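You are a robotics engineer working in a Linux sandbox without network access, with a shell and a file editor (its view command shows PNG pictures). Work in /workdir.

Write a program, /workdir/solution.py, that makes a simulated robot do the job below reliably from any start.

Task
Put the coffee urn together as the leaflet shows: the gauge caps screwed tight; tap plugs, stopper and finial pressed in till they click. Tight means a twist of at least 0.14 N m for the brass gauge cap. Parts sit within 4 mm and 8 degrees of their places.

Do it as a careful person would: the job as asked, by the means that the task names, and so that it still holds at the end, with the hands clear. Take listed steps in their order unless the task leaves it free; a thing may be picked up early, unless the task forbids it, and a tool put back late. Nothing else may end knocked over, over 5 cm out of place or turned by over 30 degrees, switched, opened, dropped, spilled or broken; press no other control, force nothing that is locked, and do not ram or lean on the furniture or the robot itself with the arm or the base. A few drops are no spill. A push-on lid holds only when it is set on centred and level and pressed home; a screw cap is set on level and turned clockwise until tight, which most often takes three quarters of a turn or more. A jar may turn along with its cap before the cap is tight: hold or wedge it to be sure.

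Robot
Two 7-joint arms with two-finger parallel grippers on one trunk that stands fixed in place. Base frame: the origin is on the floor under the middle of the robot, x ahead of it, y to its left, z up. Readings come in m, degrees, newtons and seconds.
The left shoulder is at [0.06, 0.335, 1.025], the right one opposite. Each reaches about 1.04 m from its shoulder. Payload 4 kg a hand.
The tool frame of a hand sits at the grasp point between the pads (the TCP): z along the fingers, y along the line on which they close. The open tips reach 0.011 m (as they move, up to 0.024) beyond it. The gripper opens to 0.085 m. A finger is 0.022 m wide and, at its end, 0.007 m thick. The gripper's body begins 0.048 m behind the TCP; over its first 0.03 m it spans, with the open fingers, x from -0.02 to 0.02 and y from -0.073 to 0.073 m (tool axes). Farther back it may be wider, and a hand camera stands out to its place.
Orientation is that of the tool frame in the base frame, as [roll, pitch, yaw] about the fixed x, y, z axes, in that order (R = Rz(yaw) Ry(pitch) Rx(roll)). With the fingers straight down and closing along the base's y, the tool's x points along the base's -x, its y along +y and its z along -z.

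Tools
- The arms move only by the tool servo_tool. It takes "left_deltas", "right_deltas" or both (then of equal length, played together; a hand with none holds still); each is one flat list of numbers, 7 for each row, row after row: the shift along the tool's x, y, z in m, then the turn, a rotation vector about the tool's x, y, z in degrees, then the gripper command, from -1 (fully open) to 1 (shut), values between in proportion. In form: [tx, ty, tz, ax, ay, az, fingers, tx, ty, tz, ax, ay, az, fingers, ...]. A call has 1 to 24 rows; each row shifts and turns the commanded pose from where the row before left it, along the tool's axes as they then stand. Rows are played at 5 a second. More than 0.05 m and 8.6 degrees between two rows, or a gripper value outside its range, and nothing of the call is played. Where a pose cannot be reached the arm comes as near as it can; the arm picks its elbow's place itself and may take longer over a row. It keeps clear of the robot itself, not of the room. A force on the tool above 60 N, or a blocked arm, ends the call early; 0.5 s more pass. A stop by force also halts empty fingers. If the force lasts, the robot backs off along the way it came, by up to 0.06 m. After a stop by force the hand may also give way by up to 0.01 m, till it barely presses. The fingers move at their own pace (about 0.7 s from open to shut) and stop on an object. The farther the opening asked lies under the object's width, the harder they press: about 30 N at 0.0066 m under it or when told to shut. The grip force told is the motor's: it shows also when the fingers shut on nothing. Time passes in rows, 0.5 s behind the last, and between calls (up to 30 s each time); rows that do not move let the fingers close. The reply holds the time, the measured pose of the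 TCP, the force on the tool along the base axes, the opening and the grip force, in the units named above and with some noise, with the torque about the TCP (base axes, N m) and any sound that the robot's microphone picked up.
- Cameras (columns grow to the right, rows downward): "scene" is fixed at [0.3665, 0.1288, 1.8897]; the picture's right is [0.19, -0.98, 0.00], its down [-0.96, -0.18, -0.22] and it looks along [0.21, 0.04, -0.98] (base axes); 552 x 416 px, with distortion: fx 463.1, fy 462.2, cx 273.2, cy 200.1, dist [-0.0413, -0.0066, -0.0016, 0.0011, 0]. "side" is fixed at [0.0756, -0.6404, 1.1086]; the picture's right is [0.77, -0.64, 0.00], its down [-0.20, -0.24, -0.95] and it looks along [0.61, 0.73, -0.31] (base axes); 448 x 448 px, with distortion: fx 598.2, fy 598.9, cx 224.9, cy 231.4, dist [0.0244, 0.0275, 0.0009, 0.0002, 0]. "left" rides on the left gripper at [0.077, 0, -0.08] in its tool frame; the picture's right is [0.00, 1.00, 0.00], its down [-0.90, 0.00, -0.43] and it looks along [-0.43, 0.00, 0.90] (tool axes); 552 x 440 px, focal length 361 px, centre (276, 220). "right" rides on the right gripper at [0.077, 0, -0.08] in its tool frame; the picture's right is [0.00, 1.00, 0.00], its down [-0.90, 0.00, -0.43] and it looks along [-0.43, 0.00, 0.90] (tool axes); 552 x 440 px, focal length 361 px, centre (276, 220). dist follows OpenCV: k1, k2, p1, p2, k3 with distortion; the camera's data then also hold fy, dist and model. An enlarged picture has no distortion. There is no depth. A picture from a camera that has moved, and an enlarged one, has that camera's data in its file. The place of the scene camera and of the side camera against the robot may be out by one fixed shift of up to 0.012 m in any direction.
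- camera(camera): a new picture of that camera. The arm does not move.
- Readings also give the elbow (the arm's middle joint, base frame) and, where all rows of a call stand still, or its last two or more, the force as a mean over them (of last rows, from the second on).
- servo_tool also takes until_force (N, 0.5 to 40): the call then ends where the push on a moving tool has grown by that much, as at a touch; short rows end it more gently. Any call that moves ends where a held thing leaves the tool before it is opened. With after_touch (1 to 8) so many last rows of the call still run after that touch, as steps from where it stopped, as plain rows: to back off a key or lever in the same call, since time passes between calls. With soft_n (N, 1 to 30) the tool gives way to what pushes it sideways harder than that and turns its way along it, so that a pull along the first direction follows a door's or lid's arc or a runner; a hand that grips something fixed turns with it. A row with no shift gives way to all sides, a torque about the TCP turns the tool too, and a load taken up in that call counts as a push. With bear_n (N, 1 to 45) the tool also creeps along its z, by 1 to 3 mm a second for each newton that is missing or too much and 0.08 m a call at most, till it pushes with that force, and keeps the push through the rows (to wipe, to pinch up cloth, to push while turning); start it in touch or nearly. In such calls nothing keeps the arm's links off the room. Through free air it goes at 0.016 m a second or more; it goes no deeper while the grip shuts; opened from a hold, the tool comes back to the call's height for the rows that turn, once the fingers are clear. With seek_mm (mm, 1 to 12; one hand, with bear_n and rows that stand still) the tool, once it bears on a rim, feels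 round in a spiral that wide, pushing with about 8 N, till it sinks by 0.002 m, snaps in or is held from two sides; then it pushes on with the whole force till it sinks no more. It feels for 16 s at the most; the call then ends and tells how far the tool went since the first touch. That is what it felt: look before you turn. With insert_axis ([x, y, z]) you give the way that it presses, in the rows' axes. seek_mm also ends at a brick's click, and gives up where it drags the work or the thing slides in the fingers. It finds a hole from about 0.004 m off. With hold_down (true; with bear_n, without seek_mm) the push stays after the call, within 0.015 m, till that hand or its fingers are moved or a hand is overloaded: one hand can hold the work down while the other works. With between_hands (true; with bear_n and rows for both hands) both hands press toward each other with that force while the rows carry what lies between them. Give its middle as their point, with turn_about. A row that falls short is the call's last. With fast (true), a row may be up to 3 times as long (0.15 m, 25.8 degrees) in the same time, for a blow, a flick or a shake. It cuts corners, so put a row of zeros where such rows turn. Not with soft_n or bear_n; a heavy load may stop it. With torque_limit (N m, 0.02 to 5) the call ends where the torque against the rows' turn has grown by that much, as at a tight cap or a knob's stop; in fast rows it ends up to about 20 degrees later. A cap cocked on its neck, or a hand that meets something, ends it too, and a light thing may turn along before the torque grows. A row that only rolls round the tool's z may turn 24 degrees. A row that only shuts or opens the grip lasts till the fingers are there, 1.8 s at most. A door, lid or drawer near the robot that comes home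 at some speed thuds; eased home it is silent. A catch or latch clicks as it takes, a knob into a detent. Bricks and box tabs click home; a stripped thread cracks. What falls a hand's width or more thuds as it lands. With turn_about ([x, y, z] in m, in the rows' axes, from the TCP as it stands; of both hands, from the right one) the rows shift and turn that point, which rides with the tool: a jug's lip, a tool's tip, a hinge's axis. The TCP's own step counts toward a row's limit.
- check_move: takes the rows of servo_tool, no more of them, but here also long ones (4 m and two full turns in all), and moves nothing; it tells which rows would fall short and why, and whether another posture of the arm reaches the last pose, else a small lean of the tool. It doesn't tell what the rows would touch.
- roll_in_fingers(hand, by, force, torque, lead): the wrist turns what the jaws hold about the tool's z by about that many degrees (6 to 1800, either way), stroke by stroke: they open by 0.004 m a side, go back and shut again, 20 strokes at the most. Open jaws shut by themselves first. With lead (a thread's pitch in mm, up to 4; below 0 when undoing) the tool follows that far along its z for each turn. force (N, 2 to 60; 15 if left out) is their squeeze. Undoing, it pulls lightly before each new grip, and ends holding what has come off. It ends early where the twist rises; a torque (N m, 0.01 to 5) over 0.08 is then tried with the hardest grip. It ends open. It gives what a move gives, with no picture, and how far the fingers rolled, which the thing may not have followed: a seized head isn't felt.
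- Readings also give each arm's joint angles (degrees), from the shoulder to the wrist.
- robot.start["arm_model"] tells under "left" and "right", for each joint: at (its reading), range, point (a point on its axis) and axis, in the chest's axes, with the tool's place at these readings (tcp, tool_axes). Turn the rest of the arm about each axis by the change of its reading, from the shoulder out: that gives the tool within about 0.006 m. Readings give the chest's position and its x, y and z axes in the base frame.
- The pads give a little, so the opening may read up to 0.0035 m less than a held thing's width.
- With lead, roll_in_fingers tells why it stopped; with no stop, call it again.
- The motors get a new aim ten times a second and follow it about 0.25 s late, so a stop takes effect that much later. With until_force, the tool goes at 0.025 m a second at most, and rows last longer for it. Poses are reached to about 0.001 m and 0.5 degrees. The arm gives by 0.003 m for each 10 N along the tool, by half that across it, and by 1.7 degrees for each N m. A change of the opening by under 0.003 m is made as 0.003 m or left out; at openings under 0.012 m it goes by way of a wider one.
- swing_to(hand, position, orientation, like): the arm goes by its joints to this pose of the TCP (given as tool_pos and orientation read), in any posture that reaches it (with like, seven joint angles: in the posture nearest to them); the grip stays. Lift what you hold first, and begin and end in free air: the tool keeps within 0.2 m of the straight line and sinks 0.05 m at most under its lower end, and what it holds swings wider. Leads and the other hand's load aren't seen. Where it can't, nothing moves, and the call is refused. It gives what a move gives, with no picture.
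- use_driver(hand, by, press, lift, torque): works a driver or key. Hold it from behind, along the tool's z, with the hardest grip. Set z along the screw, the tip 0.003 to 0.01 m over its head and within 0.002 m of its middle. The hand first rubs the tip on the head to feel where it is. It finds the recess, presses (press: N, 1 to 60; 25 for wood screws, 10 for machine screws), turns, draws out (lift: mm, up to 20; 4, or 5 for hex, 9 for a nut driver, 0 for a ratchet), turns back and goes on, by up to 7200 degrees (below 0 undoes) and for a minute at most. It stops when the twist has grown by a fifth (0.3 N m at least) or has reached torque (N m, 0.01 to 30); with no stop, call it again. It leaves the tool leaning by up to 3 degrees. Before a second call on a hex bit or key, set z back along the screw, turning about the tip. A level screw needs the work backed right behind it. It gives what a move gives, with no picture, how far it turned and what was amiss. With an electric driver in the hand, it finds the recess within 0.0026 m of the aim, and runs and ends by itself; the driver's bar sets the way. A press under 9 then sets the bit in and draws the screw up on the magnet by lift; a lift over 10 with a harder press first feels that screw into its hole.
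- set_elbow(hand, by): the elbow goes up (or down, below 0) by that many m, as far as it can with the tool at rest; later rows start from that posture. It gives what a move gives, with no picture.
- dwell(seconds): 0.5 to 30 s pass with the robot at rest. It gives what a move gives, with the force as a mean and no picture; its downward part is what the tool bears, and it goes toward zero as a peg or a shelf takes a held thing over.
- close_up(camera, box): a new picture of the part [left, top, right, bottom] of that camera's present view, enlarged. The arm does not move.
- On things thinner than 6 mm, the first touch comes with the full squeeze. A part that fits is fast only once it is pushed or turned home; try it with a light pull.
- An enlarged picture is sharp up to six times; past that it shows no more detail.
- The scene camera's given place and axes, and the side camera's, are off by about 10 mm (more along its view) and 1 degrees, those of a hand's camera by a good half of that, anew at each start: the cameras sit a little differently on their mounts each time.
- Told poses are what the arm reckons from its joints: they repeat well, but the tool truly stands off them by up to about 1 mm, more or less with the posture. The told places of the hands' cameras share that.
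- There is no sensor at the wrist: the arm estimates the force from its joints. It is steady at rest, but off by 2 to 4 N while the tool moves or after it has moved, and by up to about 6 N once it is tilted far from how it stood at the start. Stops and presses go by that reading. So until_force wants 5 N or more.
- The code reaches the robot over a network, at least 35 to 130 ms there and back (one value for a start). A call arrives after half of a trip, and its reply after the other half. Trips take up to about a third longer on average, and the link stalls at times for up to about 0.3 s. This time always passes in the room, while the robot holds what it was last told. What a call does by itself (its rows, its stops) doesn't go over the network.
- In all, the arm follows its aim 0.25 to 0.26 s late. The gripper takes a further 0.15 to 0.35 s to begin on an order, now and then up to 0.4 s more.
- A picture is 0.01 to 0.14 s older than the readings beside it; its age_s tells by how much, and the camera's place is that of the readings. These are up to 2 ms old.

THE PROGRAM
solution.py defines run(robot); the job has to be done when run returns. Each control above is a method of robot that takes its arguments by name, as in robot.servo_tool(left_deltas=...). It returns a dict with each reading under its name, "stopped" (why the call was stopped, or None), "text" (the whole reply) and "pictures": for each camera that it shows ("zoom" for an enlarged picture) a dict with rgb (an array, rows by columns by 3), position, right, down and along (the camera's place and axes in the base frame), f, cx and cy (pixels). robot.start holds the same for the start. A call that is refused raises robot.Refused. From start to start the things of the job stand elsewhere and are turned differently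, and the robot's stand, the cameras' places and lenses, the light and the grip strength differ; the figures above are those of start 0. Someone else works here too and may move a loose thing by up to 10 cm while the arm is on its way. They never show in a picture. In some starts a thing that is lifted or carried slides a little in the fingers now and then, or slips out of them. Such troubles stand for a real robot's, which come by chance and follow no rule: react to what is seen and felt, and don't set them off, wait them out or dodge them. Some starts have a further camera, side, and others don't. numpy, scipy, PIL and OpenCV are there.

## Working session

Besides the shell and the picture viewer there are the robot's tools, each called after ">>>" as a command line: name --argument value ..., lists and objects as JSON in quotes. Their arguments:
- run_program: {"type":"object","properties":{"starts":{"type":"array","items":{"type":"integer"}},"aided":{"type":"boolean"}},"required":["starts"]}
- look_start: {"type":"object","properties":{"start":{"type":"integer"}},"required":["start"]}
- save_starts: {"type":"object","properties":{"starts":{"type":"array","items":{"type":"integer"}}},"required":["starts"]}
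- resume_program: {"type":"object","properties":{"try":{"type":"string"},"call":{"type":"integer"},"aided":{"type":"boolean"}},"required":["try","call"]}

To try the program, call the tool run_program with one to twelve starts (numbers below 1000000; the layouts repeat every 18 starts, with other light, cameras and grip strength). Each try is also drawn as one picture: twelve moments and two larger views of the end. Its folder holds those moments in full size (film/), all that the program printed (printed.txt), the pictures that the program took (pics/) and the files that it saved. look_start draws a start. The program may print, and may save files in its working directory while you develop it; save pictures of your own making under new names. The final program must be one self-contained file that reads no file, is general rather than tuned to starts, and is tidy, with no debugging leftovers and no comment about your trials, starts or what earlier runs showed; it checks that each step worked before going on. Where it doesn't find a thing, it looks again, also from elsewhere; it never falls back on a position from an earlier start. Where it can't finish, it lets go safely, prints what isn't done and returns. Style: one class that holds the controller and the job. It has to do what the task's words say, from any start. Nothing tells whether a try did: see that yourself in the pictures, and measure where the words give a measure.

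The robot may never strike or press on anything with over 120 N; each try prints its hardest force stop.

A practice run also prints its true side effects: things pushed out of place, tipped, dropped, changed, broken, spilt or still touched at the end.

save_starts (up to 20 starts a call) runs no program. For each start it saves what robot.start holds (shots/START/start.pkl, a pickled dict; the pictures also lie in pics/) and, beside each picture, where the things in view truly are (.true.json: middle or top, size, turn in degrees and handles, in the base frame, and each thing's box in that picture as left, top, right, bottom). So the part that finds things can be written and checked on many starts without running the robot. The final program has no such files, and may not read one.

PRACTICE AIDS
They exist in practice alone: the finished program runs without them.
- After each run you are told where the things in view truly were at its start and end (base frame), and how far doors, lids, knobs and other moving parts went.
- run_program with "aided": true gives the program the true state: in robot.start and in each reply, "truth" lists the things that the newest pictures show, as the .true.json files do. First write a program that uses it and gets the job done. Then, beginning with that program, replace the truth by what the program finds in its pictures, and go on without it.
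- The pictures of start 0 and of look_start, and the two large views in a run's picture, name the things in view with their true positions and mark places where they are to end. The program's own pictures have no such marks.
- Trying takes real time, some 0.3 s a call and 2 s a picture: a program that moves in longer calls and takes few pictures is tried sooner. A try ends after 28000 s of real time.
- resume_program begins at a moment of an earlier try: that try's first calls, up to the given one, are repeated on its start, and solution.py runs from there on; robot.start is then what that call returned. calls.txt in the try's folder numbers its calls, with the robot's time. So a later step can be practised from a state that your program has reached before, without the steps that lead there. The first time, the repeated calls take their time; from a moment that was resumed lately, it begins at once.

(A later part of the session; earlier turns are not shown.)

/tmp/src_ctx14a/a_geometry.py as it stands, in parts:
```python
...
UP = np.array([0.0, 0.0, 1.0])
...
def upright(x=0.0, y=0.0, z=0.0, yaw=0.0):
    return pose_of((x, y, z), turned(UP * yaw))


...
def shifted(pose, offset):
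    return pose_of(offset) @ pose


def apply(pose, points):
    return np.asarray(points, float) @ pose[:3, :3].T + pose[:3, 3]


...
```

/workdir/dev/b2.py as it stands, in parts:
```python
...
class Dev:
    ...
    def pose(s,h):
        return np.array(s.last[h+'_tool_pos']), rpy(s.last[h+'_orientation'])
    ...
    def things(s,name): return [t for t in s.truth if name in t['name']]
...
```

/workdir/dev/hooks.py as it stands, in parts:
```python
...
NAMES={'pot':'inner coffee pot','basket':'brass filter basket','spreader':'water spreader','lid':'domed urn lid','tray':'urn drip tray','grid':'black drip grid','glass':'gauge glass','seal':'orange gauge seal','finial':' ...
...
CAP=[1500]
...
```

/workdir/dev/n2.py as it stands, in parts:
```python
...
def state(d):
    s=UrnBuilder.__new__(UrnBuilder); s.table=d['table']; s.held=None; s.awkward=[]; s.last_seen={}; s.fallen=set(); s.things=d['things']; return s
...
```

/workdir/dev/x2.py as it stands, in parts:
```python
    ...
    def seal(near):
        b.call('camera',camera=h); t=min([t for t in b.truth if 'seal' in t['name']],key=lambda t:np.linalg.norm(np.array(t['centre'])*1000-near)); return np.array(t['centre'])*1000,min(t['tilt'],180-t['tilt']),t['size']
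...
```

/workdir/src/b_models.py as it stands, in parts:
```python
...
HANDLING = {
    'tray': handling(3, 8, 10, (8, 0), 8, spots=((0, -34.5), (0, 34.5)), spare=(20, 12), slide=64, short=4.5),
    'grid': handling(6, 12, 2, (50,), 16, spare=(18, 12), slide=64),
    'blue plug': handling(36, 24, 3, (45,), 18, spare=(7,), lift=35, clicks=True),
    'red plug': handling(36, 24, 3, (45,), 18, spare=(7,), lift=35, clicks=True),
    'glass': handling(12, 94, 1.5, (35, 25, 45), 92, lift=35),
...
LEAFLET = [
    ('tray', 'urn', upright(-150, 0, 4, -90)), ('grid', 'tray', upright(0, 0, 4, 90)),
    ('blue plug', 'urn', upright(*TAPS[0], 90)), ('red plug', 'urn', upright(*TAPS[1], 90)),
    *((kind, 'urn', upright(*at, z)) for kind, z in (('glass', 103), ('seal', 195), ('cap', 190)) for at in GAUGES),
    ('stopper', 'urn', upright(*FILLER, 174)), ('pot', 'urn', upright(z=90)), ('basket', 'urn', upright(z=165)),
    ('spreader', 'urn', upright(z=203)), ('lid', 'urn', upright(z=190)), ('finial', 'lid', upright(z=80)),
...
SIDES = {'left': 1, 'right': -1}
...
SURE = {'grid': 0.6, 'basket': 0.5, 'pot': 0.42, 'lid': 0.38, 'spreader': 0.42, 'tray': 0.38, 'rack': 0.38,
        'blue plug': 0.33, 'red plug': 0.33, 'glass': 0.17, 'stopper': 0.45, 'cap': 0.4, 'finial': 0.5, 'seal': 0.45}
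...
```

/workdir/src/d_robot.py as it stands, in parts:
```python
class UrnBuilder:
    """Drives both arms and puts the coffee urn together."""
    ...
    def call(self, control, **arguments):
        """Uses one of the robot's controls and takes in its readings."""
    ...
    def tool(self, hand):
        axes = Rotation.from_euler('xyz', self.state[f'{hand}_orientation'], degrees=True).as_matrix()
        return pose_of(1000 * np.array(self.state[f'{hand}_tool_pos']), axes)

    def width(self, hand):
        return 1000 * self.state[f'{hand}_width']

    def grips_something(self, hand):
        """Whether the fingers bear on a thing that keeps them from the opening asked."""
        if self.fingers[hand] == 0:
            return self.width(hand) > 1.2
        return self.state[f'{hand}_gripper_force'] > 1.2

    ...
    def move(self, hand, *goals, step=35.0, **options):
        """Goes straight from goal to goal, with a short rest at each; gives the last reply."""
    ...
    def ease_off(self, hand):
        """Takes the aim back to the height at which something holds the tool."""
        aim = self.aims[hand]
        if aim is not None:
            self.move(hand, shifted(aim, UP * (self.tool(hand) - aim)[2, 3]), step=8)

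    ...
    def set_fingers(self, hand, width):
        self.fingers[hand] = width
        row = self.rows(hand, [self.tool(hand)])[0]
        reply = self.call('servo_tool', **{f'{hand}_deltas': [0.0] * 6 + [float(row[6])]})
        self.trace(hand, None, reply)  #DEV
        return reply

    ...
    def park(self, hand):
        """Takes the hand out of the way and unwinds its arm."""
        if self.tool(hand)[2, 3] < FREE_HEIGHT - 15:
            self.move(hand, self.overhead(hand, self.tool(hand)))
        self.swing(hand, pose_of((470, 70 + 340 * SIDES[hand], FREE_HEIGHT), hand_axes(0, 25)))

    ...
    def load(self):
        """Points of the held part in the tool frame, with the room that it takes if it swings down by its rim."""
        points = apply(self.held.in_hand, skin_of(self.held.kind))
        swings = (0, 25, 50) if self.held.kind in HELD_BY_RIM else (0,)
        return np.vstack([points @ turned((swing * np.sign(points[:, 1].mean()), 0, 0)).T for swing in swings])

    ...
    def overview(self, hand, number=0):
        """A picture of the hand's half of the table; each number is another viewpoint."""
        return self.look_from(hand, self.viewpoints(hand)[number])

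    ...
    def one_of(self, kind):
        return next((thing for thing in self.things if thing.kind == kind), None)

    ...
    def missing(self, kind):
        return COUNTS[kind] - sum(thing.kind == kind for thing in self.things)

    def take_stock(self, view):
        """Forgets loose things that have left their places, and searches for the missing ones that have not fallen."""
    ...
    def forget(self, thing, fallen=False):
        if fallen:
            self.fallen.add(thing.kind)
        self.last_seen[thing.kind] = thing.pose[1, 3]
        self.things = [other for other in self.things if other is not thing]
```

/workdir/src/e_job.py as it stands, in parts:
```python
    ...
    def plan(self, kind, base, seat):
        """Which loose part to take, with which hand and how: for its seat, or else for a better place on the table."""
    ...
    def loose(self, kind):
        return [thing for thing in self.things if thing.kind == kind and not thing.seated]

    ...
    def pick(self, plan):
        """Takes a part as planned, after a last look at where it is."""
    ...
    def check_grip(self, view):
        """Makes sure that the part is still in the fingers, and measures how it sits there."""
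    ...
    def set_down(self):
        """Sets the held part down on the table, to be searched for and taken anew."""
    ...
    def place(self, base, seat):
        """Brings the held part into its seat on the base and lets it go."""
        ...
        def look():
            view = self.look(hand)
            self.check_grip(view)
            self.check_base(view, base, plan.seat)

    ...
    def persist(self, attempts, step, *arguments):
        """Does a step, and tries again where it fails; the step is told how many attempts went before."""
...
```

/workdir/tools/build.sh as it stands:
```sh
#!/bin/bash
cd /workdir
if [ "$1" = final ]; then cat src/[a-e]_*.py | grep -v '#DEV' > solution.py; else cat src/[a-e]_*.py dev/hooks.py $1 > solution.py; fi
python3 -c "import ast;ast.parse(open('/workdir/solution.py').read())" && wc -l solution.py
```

View /workdir/v/a.png

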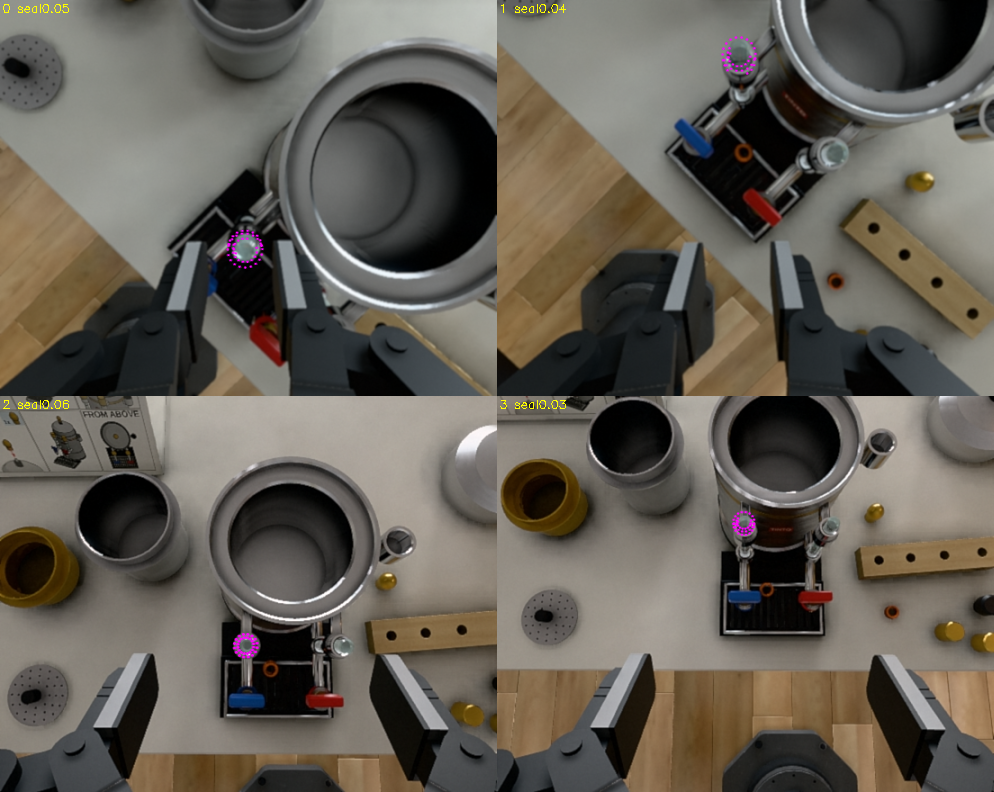

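```bash
cd /workdir && cat > /tmp/st4.py <<'EOF'
import pickle,re,numpy as np,collections
rows=pickle.load(open('/tmp/rows.pkl','rb'))
C=collections.defaultdict(collections.Counter); E=collections.defaultdict(collections.Counter)
for r in rows:
    w,g=map(float,re.findall(r'[\d.]+',r[4])); ez=float(r[2].split()[2])
    if not r[5].startswith('free'): o='jam'
    else:
        m=re.search(r'\[([^\]]*)\] ([\d.]+)',r[6]) ; 
        o='?' if not m else 'lost' if float(m[2])<0.2 else 'perched' if float(m[1].split()[2])>3.5 else 'ok'
    C[w][o]+=1; E[round(ez)][o]+=1
for k in sorted(C): print(k,dict(C[k]))
for k in sorted(E): print('ez',k,dict(E[k]))
EOF
python3 /tmp/st4.py; grep -h "height 0.00 |" runs/0[45]*/out.txt | wc -l;  for r in runs/04[5-9]* runs/05*; do grep -A9 "height 0.00 |" $r/out.txt | grep -B9 "^   ! 1" | grep -E "height|^   !" | paste - - | cut -c1-140; done
```

```text
16.4 {'lost': 1}
16.8 {'ok': 2, 'jam': 4}
17.2 {'jam': 4, 'perched': 1}
17.3 {'perched': 3, 'jam': 1}
17.8 {'jam': 1, 'ok': 3}
17.9 {'ok': 29, 'jam': 9, 'perched': 1}
18.0 {'ok': 45, 'jam': 8}
18.1 {'ok': 31, 'jam': 1}
18.2 {'jam': 4, 'ok': 5}
18.3 {'jam': 2, 'ok': 6}
18.4 {'ok': 16}
18.5 {'ok': 15, 'jam': 2}
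18.6 {'ok': 2}
18.7 {'ok': 6}
18.8 {'ok': 3}
18.9 {'ok': 9}
19.1 {'perched': 1}
19.2 {'ok': 2}
ez -2 {'jam': 1}
ez -1 {'ok': 7, 'jam': 1}
ez 0 {'ok': 49, 'jam': 14, 'lost': 1, 'perched': 1}
ez 1 {'ok': 30, 'jam': 7, 'perched': 1}
ez 2 {'ok': 50, 'jam': 5}
ez 3 {'ok': 18, 'jam': 1}
ez 4 {'jam': 4, 'ok': 6}
ez 5 {'ok': 10, 'jam': 3}
ez 6 {'ok': 3}
ez 7 {'perched': 1}
ez 8 {'ok': 1, 'perched': 2}
ez 9 {'perched': 1}
83
   height 0.00 | true-est [-0.9 0.3 -4.8] tilt 0	   ! 17.70 | true-est [-0.2 0.5 1.0] tilt 0
   height 0.00 | true-est [-1.5 -1.3 3.5] tilt 24	   ! 17.90 | true-est [-1.1 -1.0 8.7] tilt 23
   height 0.00 | true-est [0.0 0.1 10.3] tilt 12	   ! 18.10 | true-est [-0.1 0.1 4.6] tilt 1
   height 0.00 | true-est [-0.6 -0.7 5.9] tilt 25	   ! 17.90 | true-est [-0.5 -0.2 9.0] tilt 27
   height 0.00 | true-est [-0.5 -0.5 10.2] tilt 3	   ! 18.30 | true-est [-0.6 -0.9 7.5] tilt 18
   height 0.00 | true-est [-1.0 -0.2 8.5] tilt 4	   ! 18.20 | true-est [-0.3 0.4 5.2] tilt 9
   height 0.00 | true-est [-0.9 -0.4 0.4] tilt 12	   ! 18.20 | true-est [-0.2 0.3 6.5] tilt 11
   height 0.00 | true-est [-0.5 -0.4 3.7] tilt 8	   ! 17.80 | true-est [0.5 0.3 5.5] tilt 8
   height 0.00 | true-est [-3.8 -0.9 3.7] tilt 41	   ! 18.00 | true-est [-2.9 -0.4 7.5] tilt 41
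   height 0.00 | true-est [-1.6 1.0 11.0] tilt 8	   ! 19.20 | true-est [-0.9 1.1 8.2] tilt 14
   height 0.00 | true-est [0.2 1.9 7.0] tilt 13	   ! 18.00 | true-est [0.2 1.9 8.1] tilt 13
   height 0.00 | true-est [-1.8 -0.6 8.1] tilt 28	   ! 18.30 | true-est [-1.7 -0.5 9.3] tilt 28
   height 0.00 | true-est [-0.1 0.4 10.4] tilt 13	   ! 18.90 | true-est [-0.3 0.9 7.7] tilt 13
   height 0.00 | true-est [-0.3 0.9 4.0] tilt 8	   ! 17.60 | true-est [-0.0 0.2 4.7] tilt 7
   height 0.00 | true-est [0.4 0.8 3.7] tilt 7	   ! 17.30 | true-est [-0.1 -0.2 4.0] tilt 7
   height 0.00 | true-est [-1.2 -0.1 6.2] tilt 20	   ! 17.90 | true-est [-0.9 0.9 8.0] tilt 20
   height 0.00 | true-est [1.8 0.2 7.9] tilt 16	   ! 18.10 | true-est [0.4 -0.4 7.9] tilt 15grep: runs/052_start123/out.txt: No such file or directory
grep: runs/052_start124/out.txt: No such file or directory
grep: runs/052_start125/out.txt: No such file or directory
grep: runs/052_start126/out.txt: No such file or directory
grep: runs/054_start125/out.txt: No such file or directory
```

```bash
cd /workdir && sed 's/ j=\[[^]]*\]//' runs/078_start200/out.txt | grep -v "^   pic" | cut -c1-190 | grep -n -E "Trying|seated|height|free|! |pick" | head -40
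```

```text
2:   seated seal [-1.1 3.6 -2.0] 0.05 0.04 | true-est [-29.2 -31.2 -172.2] tilt 17 at [-124.0 9.0 27.0] z [19.0 35.0] yaw -46.0
3:Trying again: perched
8:   seated seal [1.3 2.0 -0.0] 0.06 0.03 | true-est [-30.2 -31.7 -174.2] tilt 17 at [-124.0 9.0 27.0] z [19.0 35.0] yaw -46.0
16:Trying again: there is no room to take the seal.
19:   seated seal [1.4 2.0 0.0] 0.06 0.03 | true-est [-30.3 -31.7 -174.3] tilt 17 at [-124.0 9.0 27.0] z [19.0 35.0] yaw -46.0
25:   ! lean 90.00 final True w 18.70 world 0.00
28:Trying again: the seal is not where it was.
39:Trying again: there is no room to take the seal.
42:   seated seal [1.1 -0.8 -0.0] 0.05 0.03 | true-est [-30.0 -28.9 -174.2] tilt 17 at [-124.0 9.0 27.0] z [19.0 35.0] yaw -46.0
53:Trying again: there is no room to take the seal.
56:   seated seal [1.2 2.3 -3.0] 0.07 0.03 | true-est [-30.1 -32.0 -171.2] tilt 17 at [-124.0 9.0 27.0] z [19.0 35.0] yaw -46.0
64:Trying again: there is no room to take the seal.
67:   seated seal [1.3 2.2 -3.0] 0.06 0.03 | true-est [-30.3 -31.9 -171.2] tilt 17 at [-124.0 9.0 27.0] z [19.0 35.0] yaw -46.0
76:Trying again: there is no room to take the seal.
79:   seated seal [1.4 2.1 -3.0] 0.06 0.04 | true-est [-30.3 -31.8 -171.2] tilt 17 at [-124.0 9.0 27.0] z [19.0 35.0] yaw -46.0
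86:Trying again: there is no room to take the seal.
89:   seated seal [1.7 1.8 0.0] 0.06 0.03 | true-est [-30.7 -31.5 -174.3] tilt 17 at [-124.0 9.0 27.0] z [19.0 35.0] yaw -46.0
98:Trying again: there is no room to take the seal.
101:   seated seal [1.1 2.2 -3.0] 0.06 0.04 | true-est [-30.1 -31.9 -171.2] tilt 17 at [-124.0 9.0 27.0] z [19.0 35.0] yaw -46.0
140:   height 0.00 | true-est [1.1 -1.4 -3.9] tilt 27
144:   free 14.80 | true-est [1.7 0.4 5.9] tilt 25
148:   seated seal [0.1 1.9 -0.0] 0.53 0.66 | true-est [0.6 -1.5 5.9] tilt 24 at [-94.0 39.0 207.0] z [198.0 216.0] yaw -92.0
153:   seated seal [0.6 2.6 -3.0] 0.06 0.03 | true-est [-1.0 77.8 9.8] tilt 24 at [-94.0 39.0 207.0] z [198.0 216.0] yaw -92.0
161:Trying again: there is no room to take the seal.
164:   seated seal [-0.1 2.1 -3.0] 0.07 0.04 | true-est [-0.2 78.4 9.9] tilt 24 at [-94.0 39.0 207.0] z [198.0 216.0] yaw -92.0
172:Trying again: there is no room to take the seal.
175:   seated seal [0.1 1.9 -3.0] 0.07 0.04 | true-est [-0.5 78.5 9.9] tilt 24 at [-94.0 39.0 207.0] z [198.0 216.0] yaw -92.0
183:Trying again: there is no room to take the seal.
186:   seated seal [0.0 2.4 -3.0] 0.06 0.04 | true-est [-0.4 78.0 9.9] tilt 24 at [-94.0 39.0 207.0] z [198.0 216.0] yaw -92.0
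194:Trying again: there is no room to take the seal.
197:   seated seal [0.5 2.1 -3.0] 0.06 0.04 | true-est [-0.9 78.3 9.9] tilt 24 at [-94.0 39.0 207.0] z [198.0 216.0] yaw -92.0
208:Trying again: there is no room to take the seal.
211:   seated seal [-0.0 2.2 -2.0] 0.07 0.04 | true-est [-0.3 78.2 8.9] tilt 24 at [-94.0 39.0 207.0] z [198.0 216.0] yaw -92.0
222:Trying again: there is no room to take the seal.
225:   seated seal [-0.2 -0.9 -3.0] 0.06 0.04 | true-est [-0.2 81.4 9.9] tilt 24 at [-94.0 39.0 207.0] z [198.0 216.0] yaw -92.0
232:Trying again: there is no room to take the seal.
235:   seated seal [0.4 3.0 -3.0] 0.06 0.04 | true-est [-0.8 77.5 9.8] tilt 24 at [-94.0 39.0 207.0] z [198.0 216.0] yaw -92.0
241:Trying again: there is no room to take the seal.
244:   seated seal [0.1 2.5 -3.0] 0.07 0.04 | true-est [-0.5 77.9 9.9] tilt 24 at [-94.0 39.0 207.0] z [198.0 216.0] yaw -92.0
250:Trying again: there is no room to take the seal.
```

```bash
cd /workdir && cat > dev/seal_exp.py <<'EOF'

CAP[0]=EXP_TIME
RNG=np.random.default_rng(int(time.time()*1000)%100000)
def _truth_seal(self,near):
    c=[t for t in self.truth or [] if t['name']==NAMES['seal']]
    if not c: return None,0
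    t=min(c,key=lambda t:np.linalg.norm(np.array(t['centre'])*1000-near))
    return np.array(t['centre'])*1000,min(t['tilt'],180-t['tilt'])
def _play(self,hand,poses,**o):
    rows=self.rows(hand,poses)
    for first in range(0,len(rows),24):
        reply=self.call('servo_tool',**{f'{hand}_deltas':rows[first:first+24].ravel().tolist()},**o)
        if reply['stopped']: break
    self.aims[hand]=None
    self.trace(hand,poses[-1],reply)
    return reply
def _slip_on(self,seal,home):
    how=HANDLING['seal']; hand=seal.hand; v=self.variant; R=self.rec
    R['err']=RNG.normal(0,SIGMA,2).round(1); home=shifted(home,(*R['err'],0))
    mid=apply(home@seal.in_hand,UP*4.5); R['mid']=mid
    self.move(hand,shifted(home,UP*(how.entry+0.5)),step=2)
    R['e0']=(self.tool(hand)-home)[:2,3].round(1)
    SLIDE(self,seal,home,v)
    R['ez']=round((self.tool(hand)-home)[2,3],1); R['w']=round(self.width(hand),1); R['g']=self.state[hand+'_gripper_force']
    self.ease_off(hand)
    p,t=_truth_seal(self,mid); R['held']=(round(p[2]-919),t)
    return True
def _sticks(self,seal,home):
    hand,how,R=seal.hand,HANDLING['seal'],self.rec
    self.call('dwell',seconds=0.5)
    p,t=_truth_seal(self,R['mid']); R['free']=(round(p[2]-919),t)
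    if AFTER: AFTER(self,seal,home,self.variant)
    p,t=_truth_seal(self,R['mid']); R['end']=(round(p[2]-919),t)
    print('REC',self.vname,{k:(v.tolist() if isinstance(v,np.ndarray) else v) for k,v in R.items() if k!='mid'},flush=True)
    if p[2]<900: self.lost=True; return False
    self.move(hand,shifted(home,UP*(p[2]-919+0.7)),step=4,until_force=8)
    self.set_fingers(hand,15.5)
    self.move(hand,shifted(self.tool(hand),UP*18),step=5)
    self.set_fingers(hand,12)
    return True
UrnBuilder.slip_on=_slip_on; UrnBuilder.sticks=_sticks
_keep0=UrnBuilder.keep
def _keep2(self,view):
    _keep0(self,view); del self.views[:-KEEP]
UrnBuilder.keep=_keep2
def _assemble(self,steps):
    self.park('right')
    for hand in SIDES: self.persist(3,self.prepare,hand)
    for hand,number in itertools.product(reversed(SIDES),(2,1)):
        if any(self.missing(kind) for kind in SURE): self.take_stock(self.overview(hand,number))
    for step in LEAFLET[4:6]: self.persist(20,self.put_in,*step)
    urn=self.one_of('urn'); names=list(VARIANTS); fails=0
    for trial in itertools.count():
        self.awkward=[]; self.lost=False
        seat=LEAFLET[6+trial//len(names)%2][2]; self.vname=names[trial%len(names)]; self.variant=VARIANTS[self.vname]; self.rec={'gauge':trial//len(names)%2}
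        try:
            if not self.held:
                if not self.loose('seal'):
                    self.overview('right',0)
                    c=[t for t in self.truth if t['name']==NAMES['seal'] and t['centre'][2]<0.727 and t['centre'][1]<0.02 and t['centre'][0]>0.49]
                    if not c: return
                    for t in c: self.things.append(SimpleNamespace(kind='seal',seated=False,pose=upright(*np.array(t['centre'][:2])*1000,self.table)))
                self.pick(self.plan('seal',urn,seat))
            part=self.held
            if part.final: self.place(urn,seat)
            if self.lost: self.forget(part)
        except RuntimeError as e:
            if 'stuck' not in str(e):
                print('TROUBLE',e); fails+=1
                if fails>12: return
        if self.held:
            part=self.held
            try:
                self.check_grip(self.look(part.hand)) if not self.grips_something(part.hand) else None
                self.set_down()
                self.look(part.hand)
                p,t=_truth_seal(self,part.pose[:3,3])
                if p is not None and t<10 and p[2]<727: self.things.append(SimpleNamespace(kind='seal',seated=False,pose=upright(*p[:2],self.table)))
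                else: print('LYING',p,t)
            except RuntimeError as e: print('TROUBLE',e)
UrnBuilder.assemble=_assemble
EOF
cat > /tmp/v1.py <<'EOF'

EXP_TIME=800; SIGMA=0.5; KEEP=60; AFTER=None
VARIANTS={'now':dict(open=16.5,r=0),'w12':dict(open=16.5,r=1.2),'w12n':dict(open=15.5,r=1.2),'w18':dict(open=16.5,r=1.8)}
def SLIDE(self,seal,home,v):
    how,hand=HANDLING['seal'],seal.hand
    self.set_fingers(hand,v['open'])
    if v['r']:
        a=np.arange(1,49)*2*np.pi/8; r=v['r']*np.minimum(1,np.minimum(np.arange(1,49),np.arange(47,-1,-1))/3)
        _play(self,hand,[shifted(home,(r[k]*np.cos(a[k]),r[k]*np.sin(a[k]),how.entry+0.5-5.5*(k+1)/48)) for k in range(48)],until_force=25)
    self.move(hand,shifted(home,UP*0.5),step=1.5,until_force=25)
EOF
cat /tmp/v1.py dev/seal_exp.py > /tmp/x.py && tools/build.sh /tmp/x.py; nproc
```

```text
2082 solution.py
2
```

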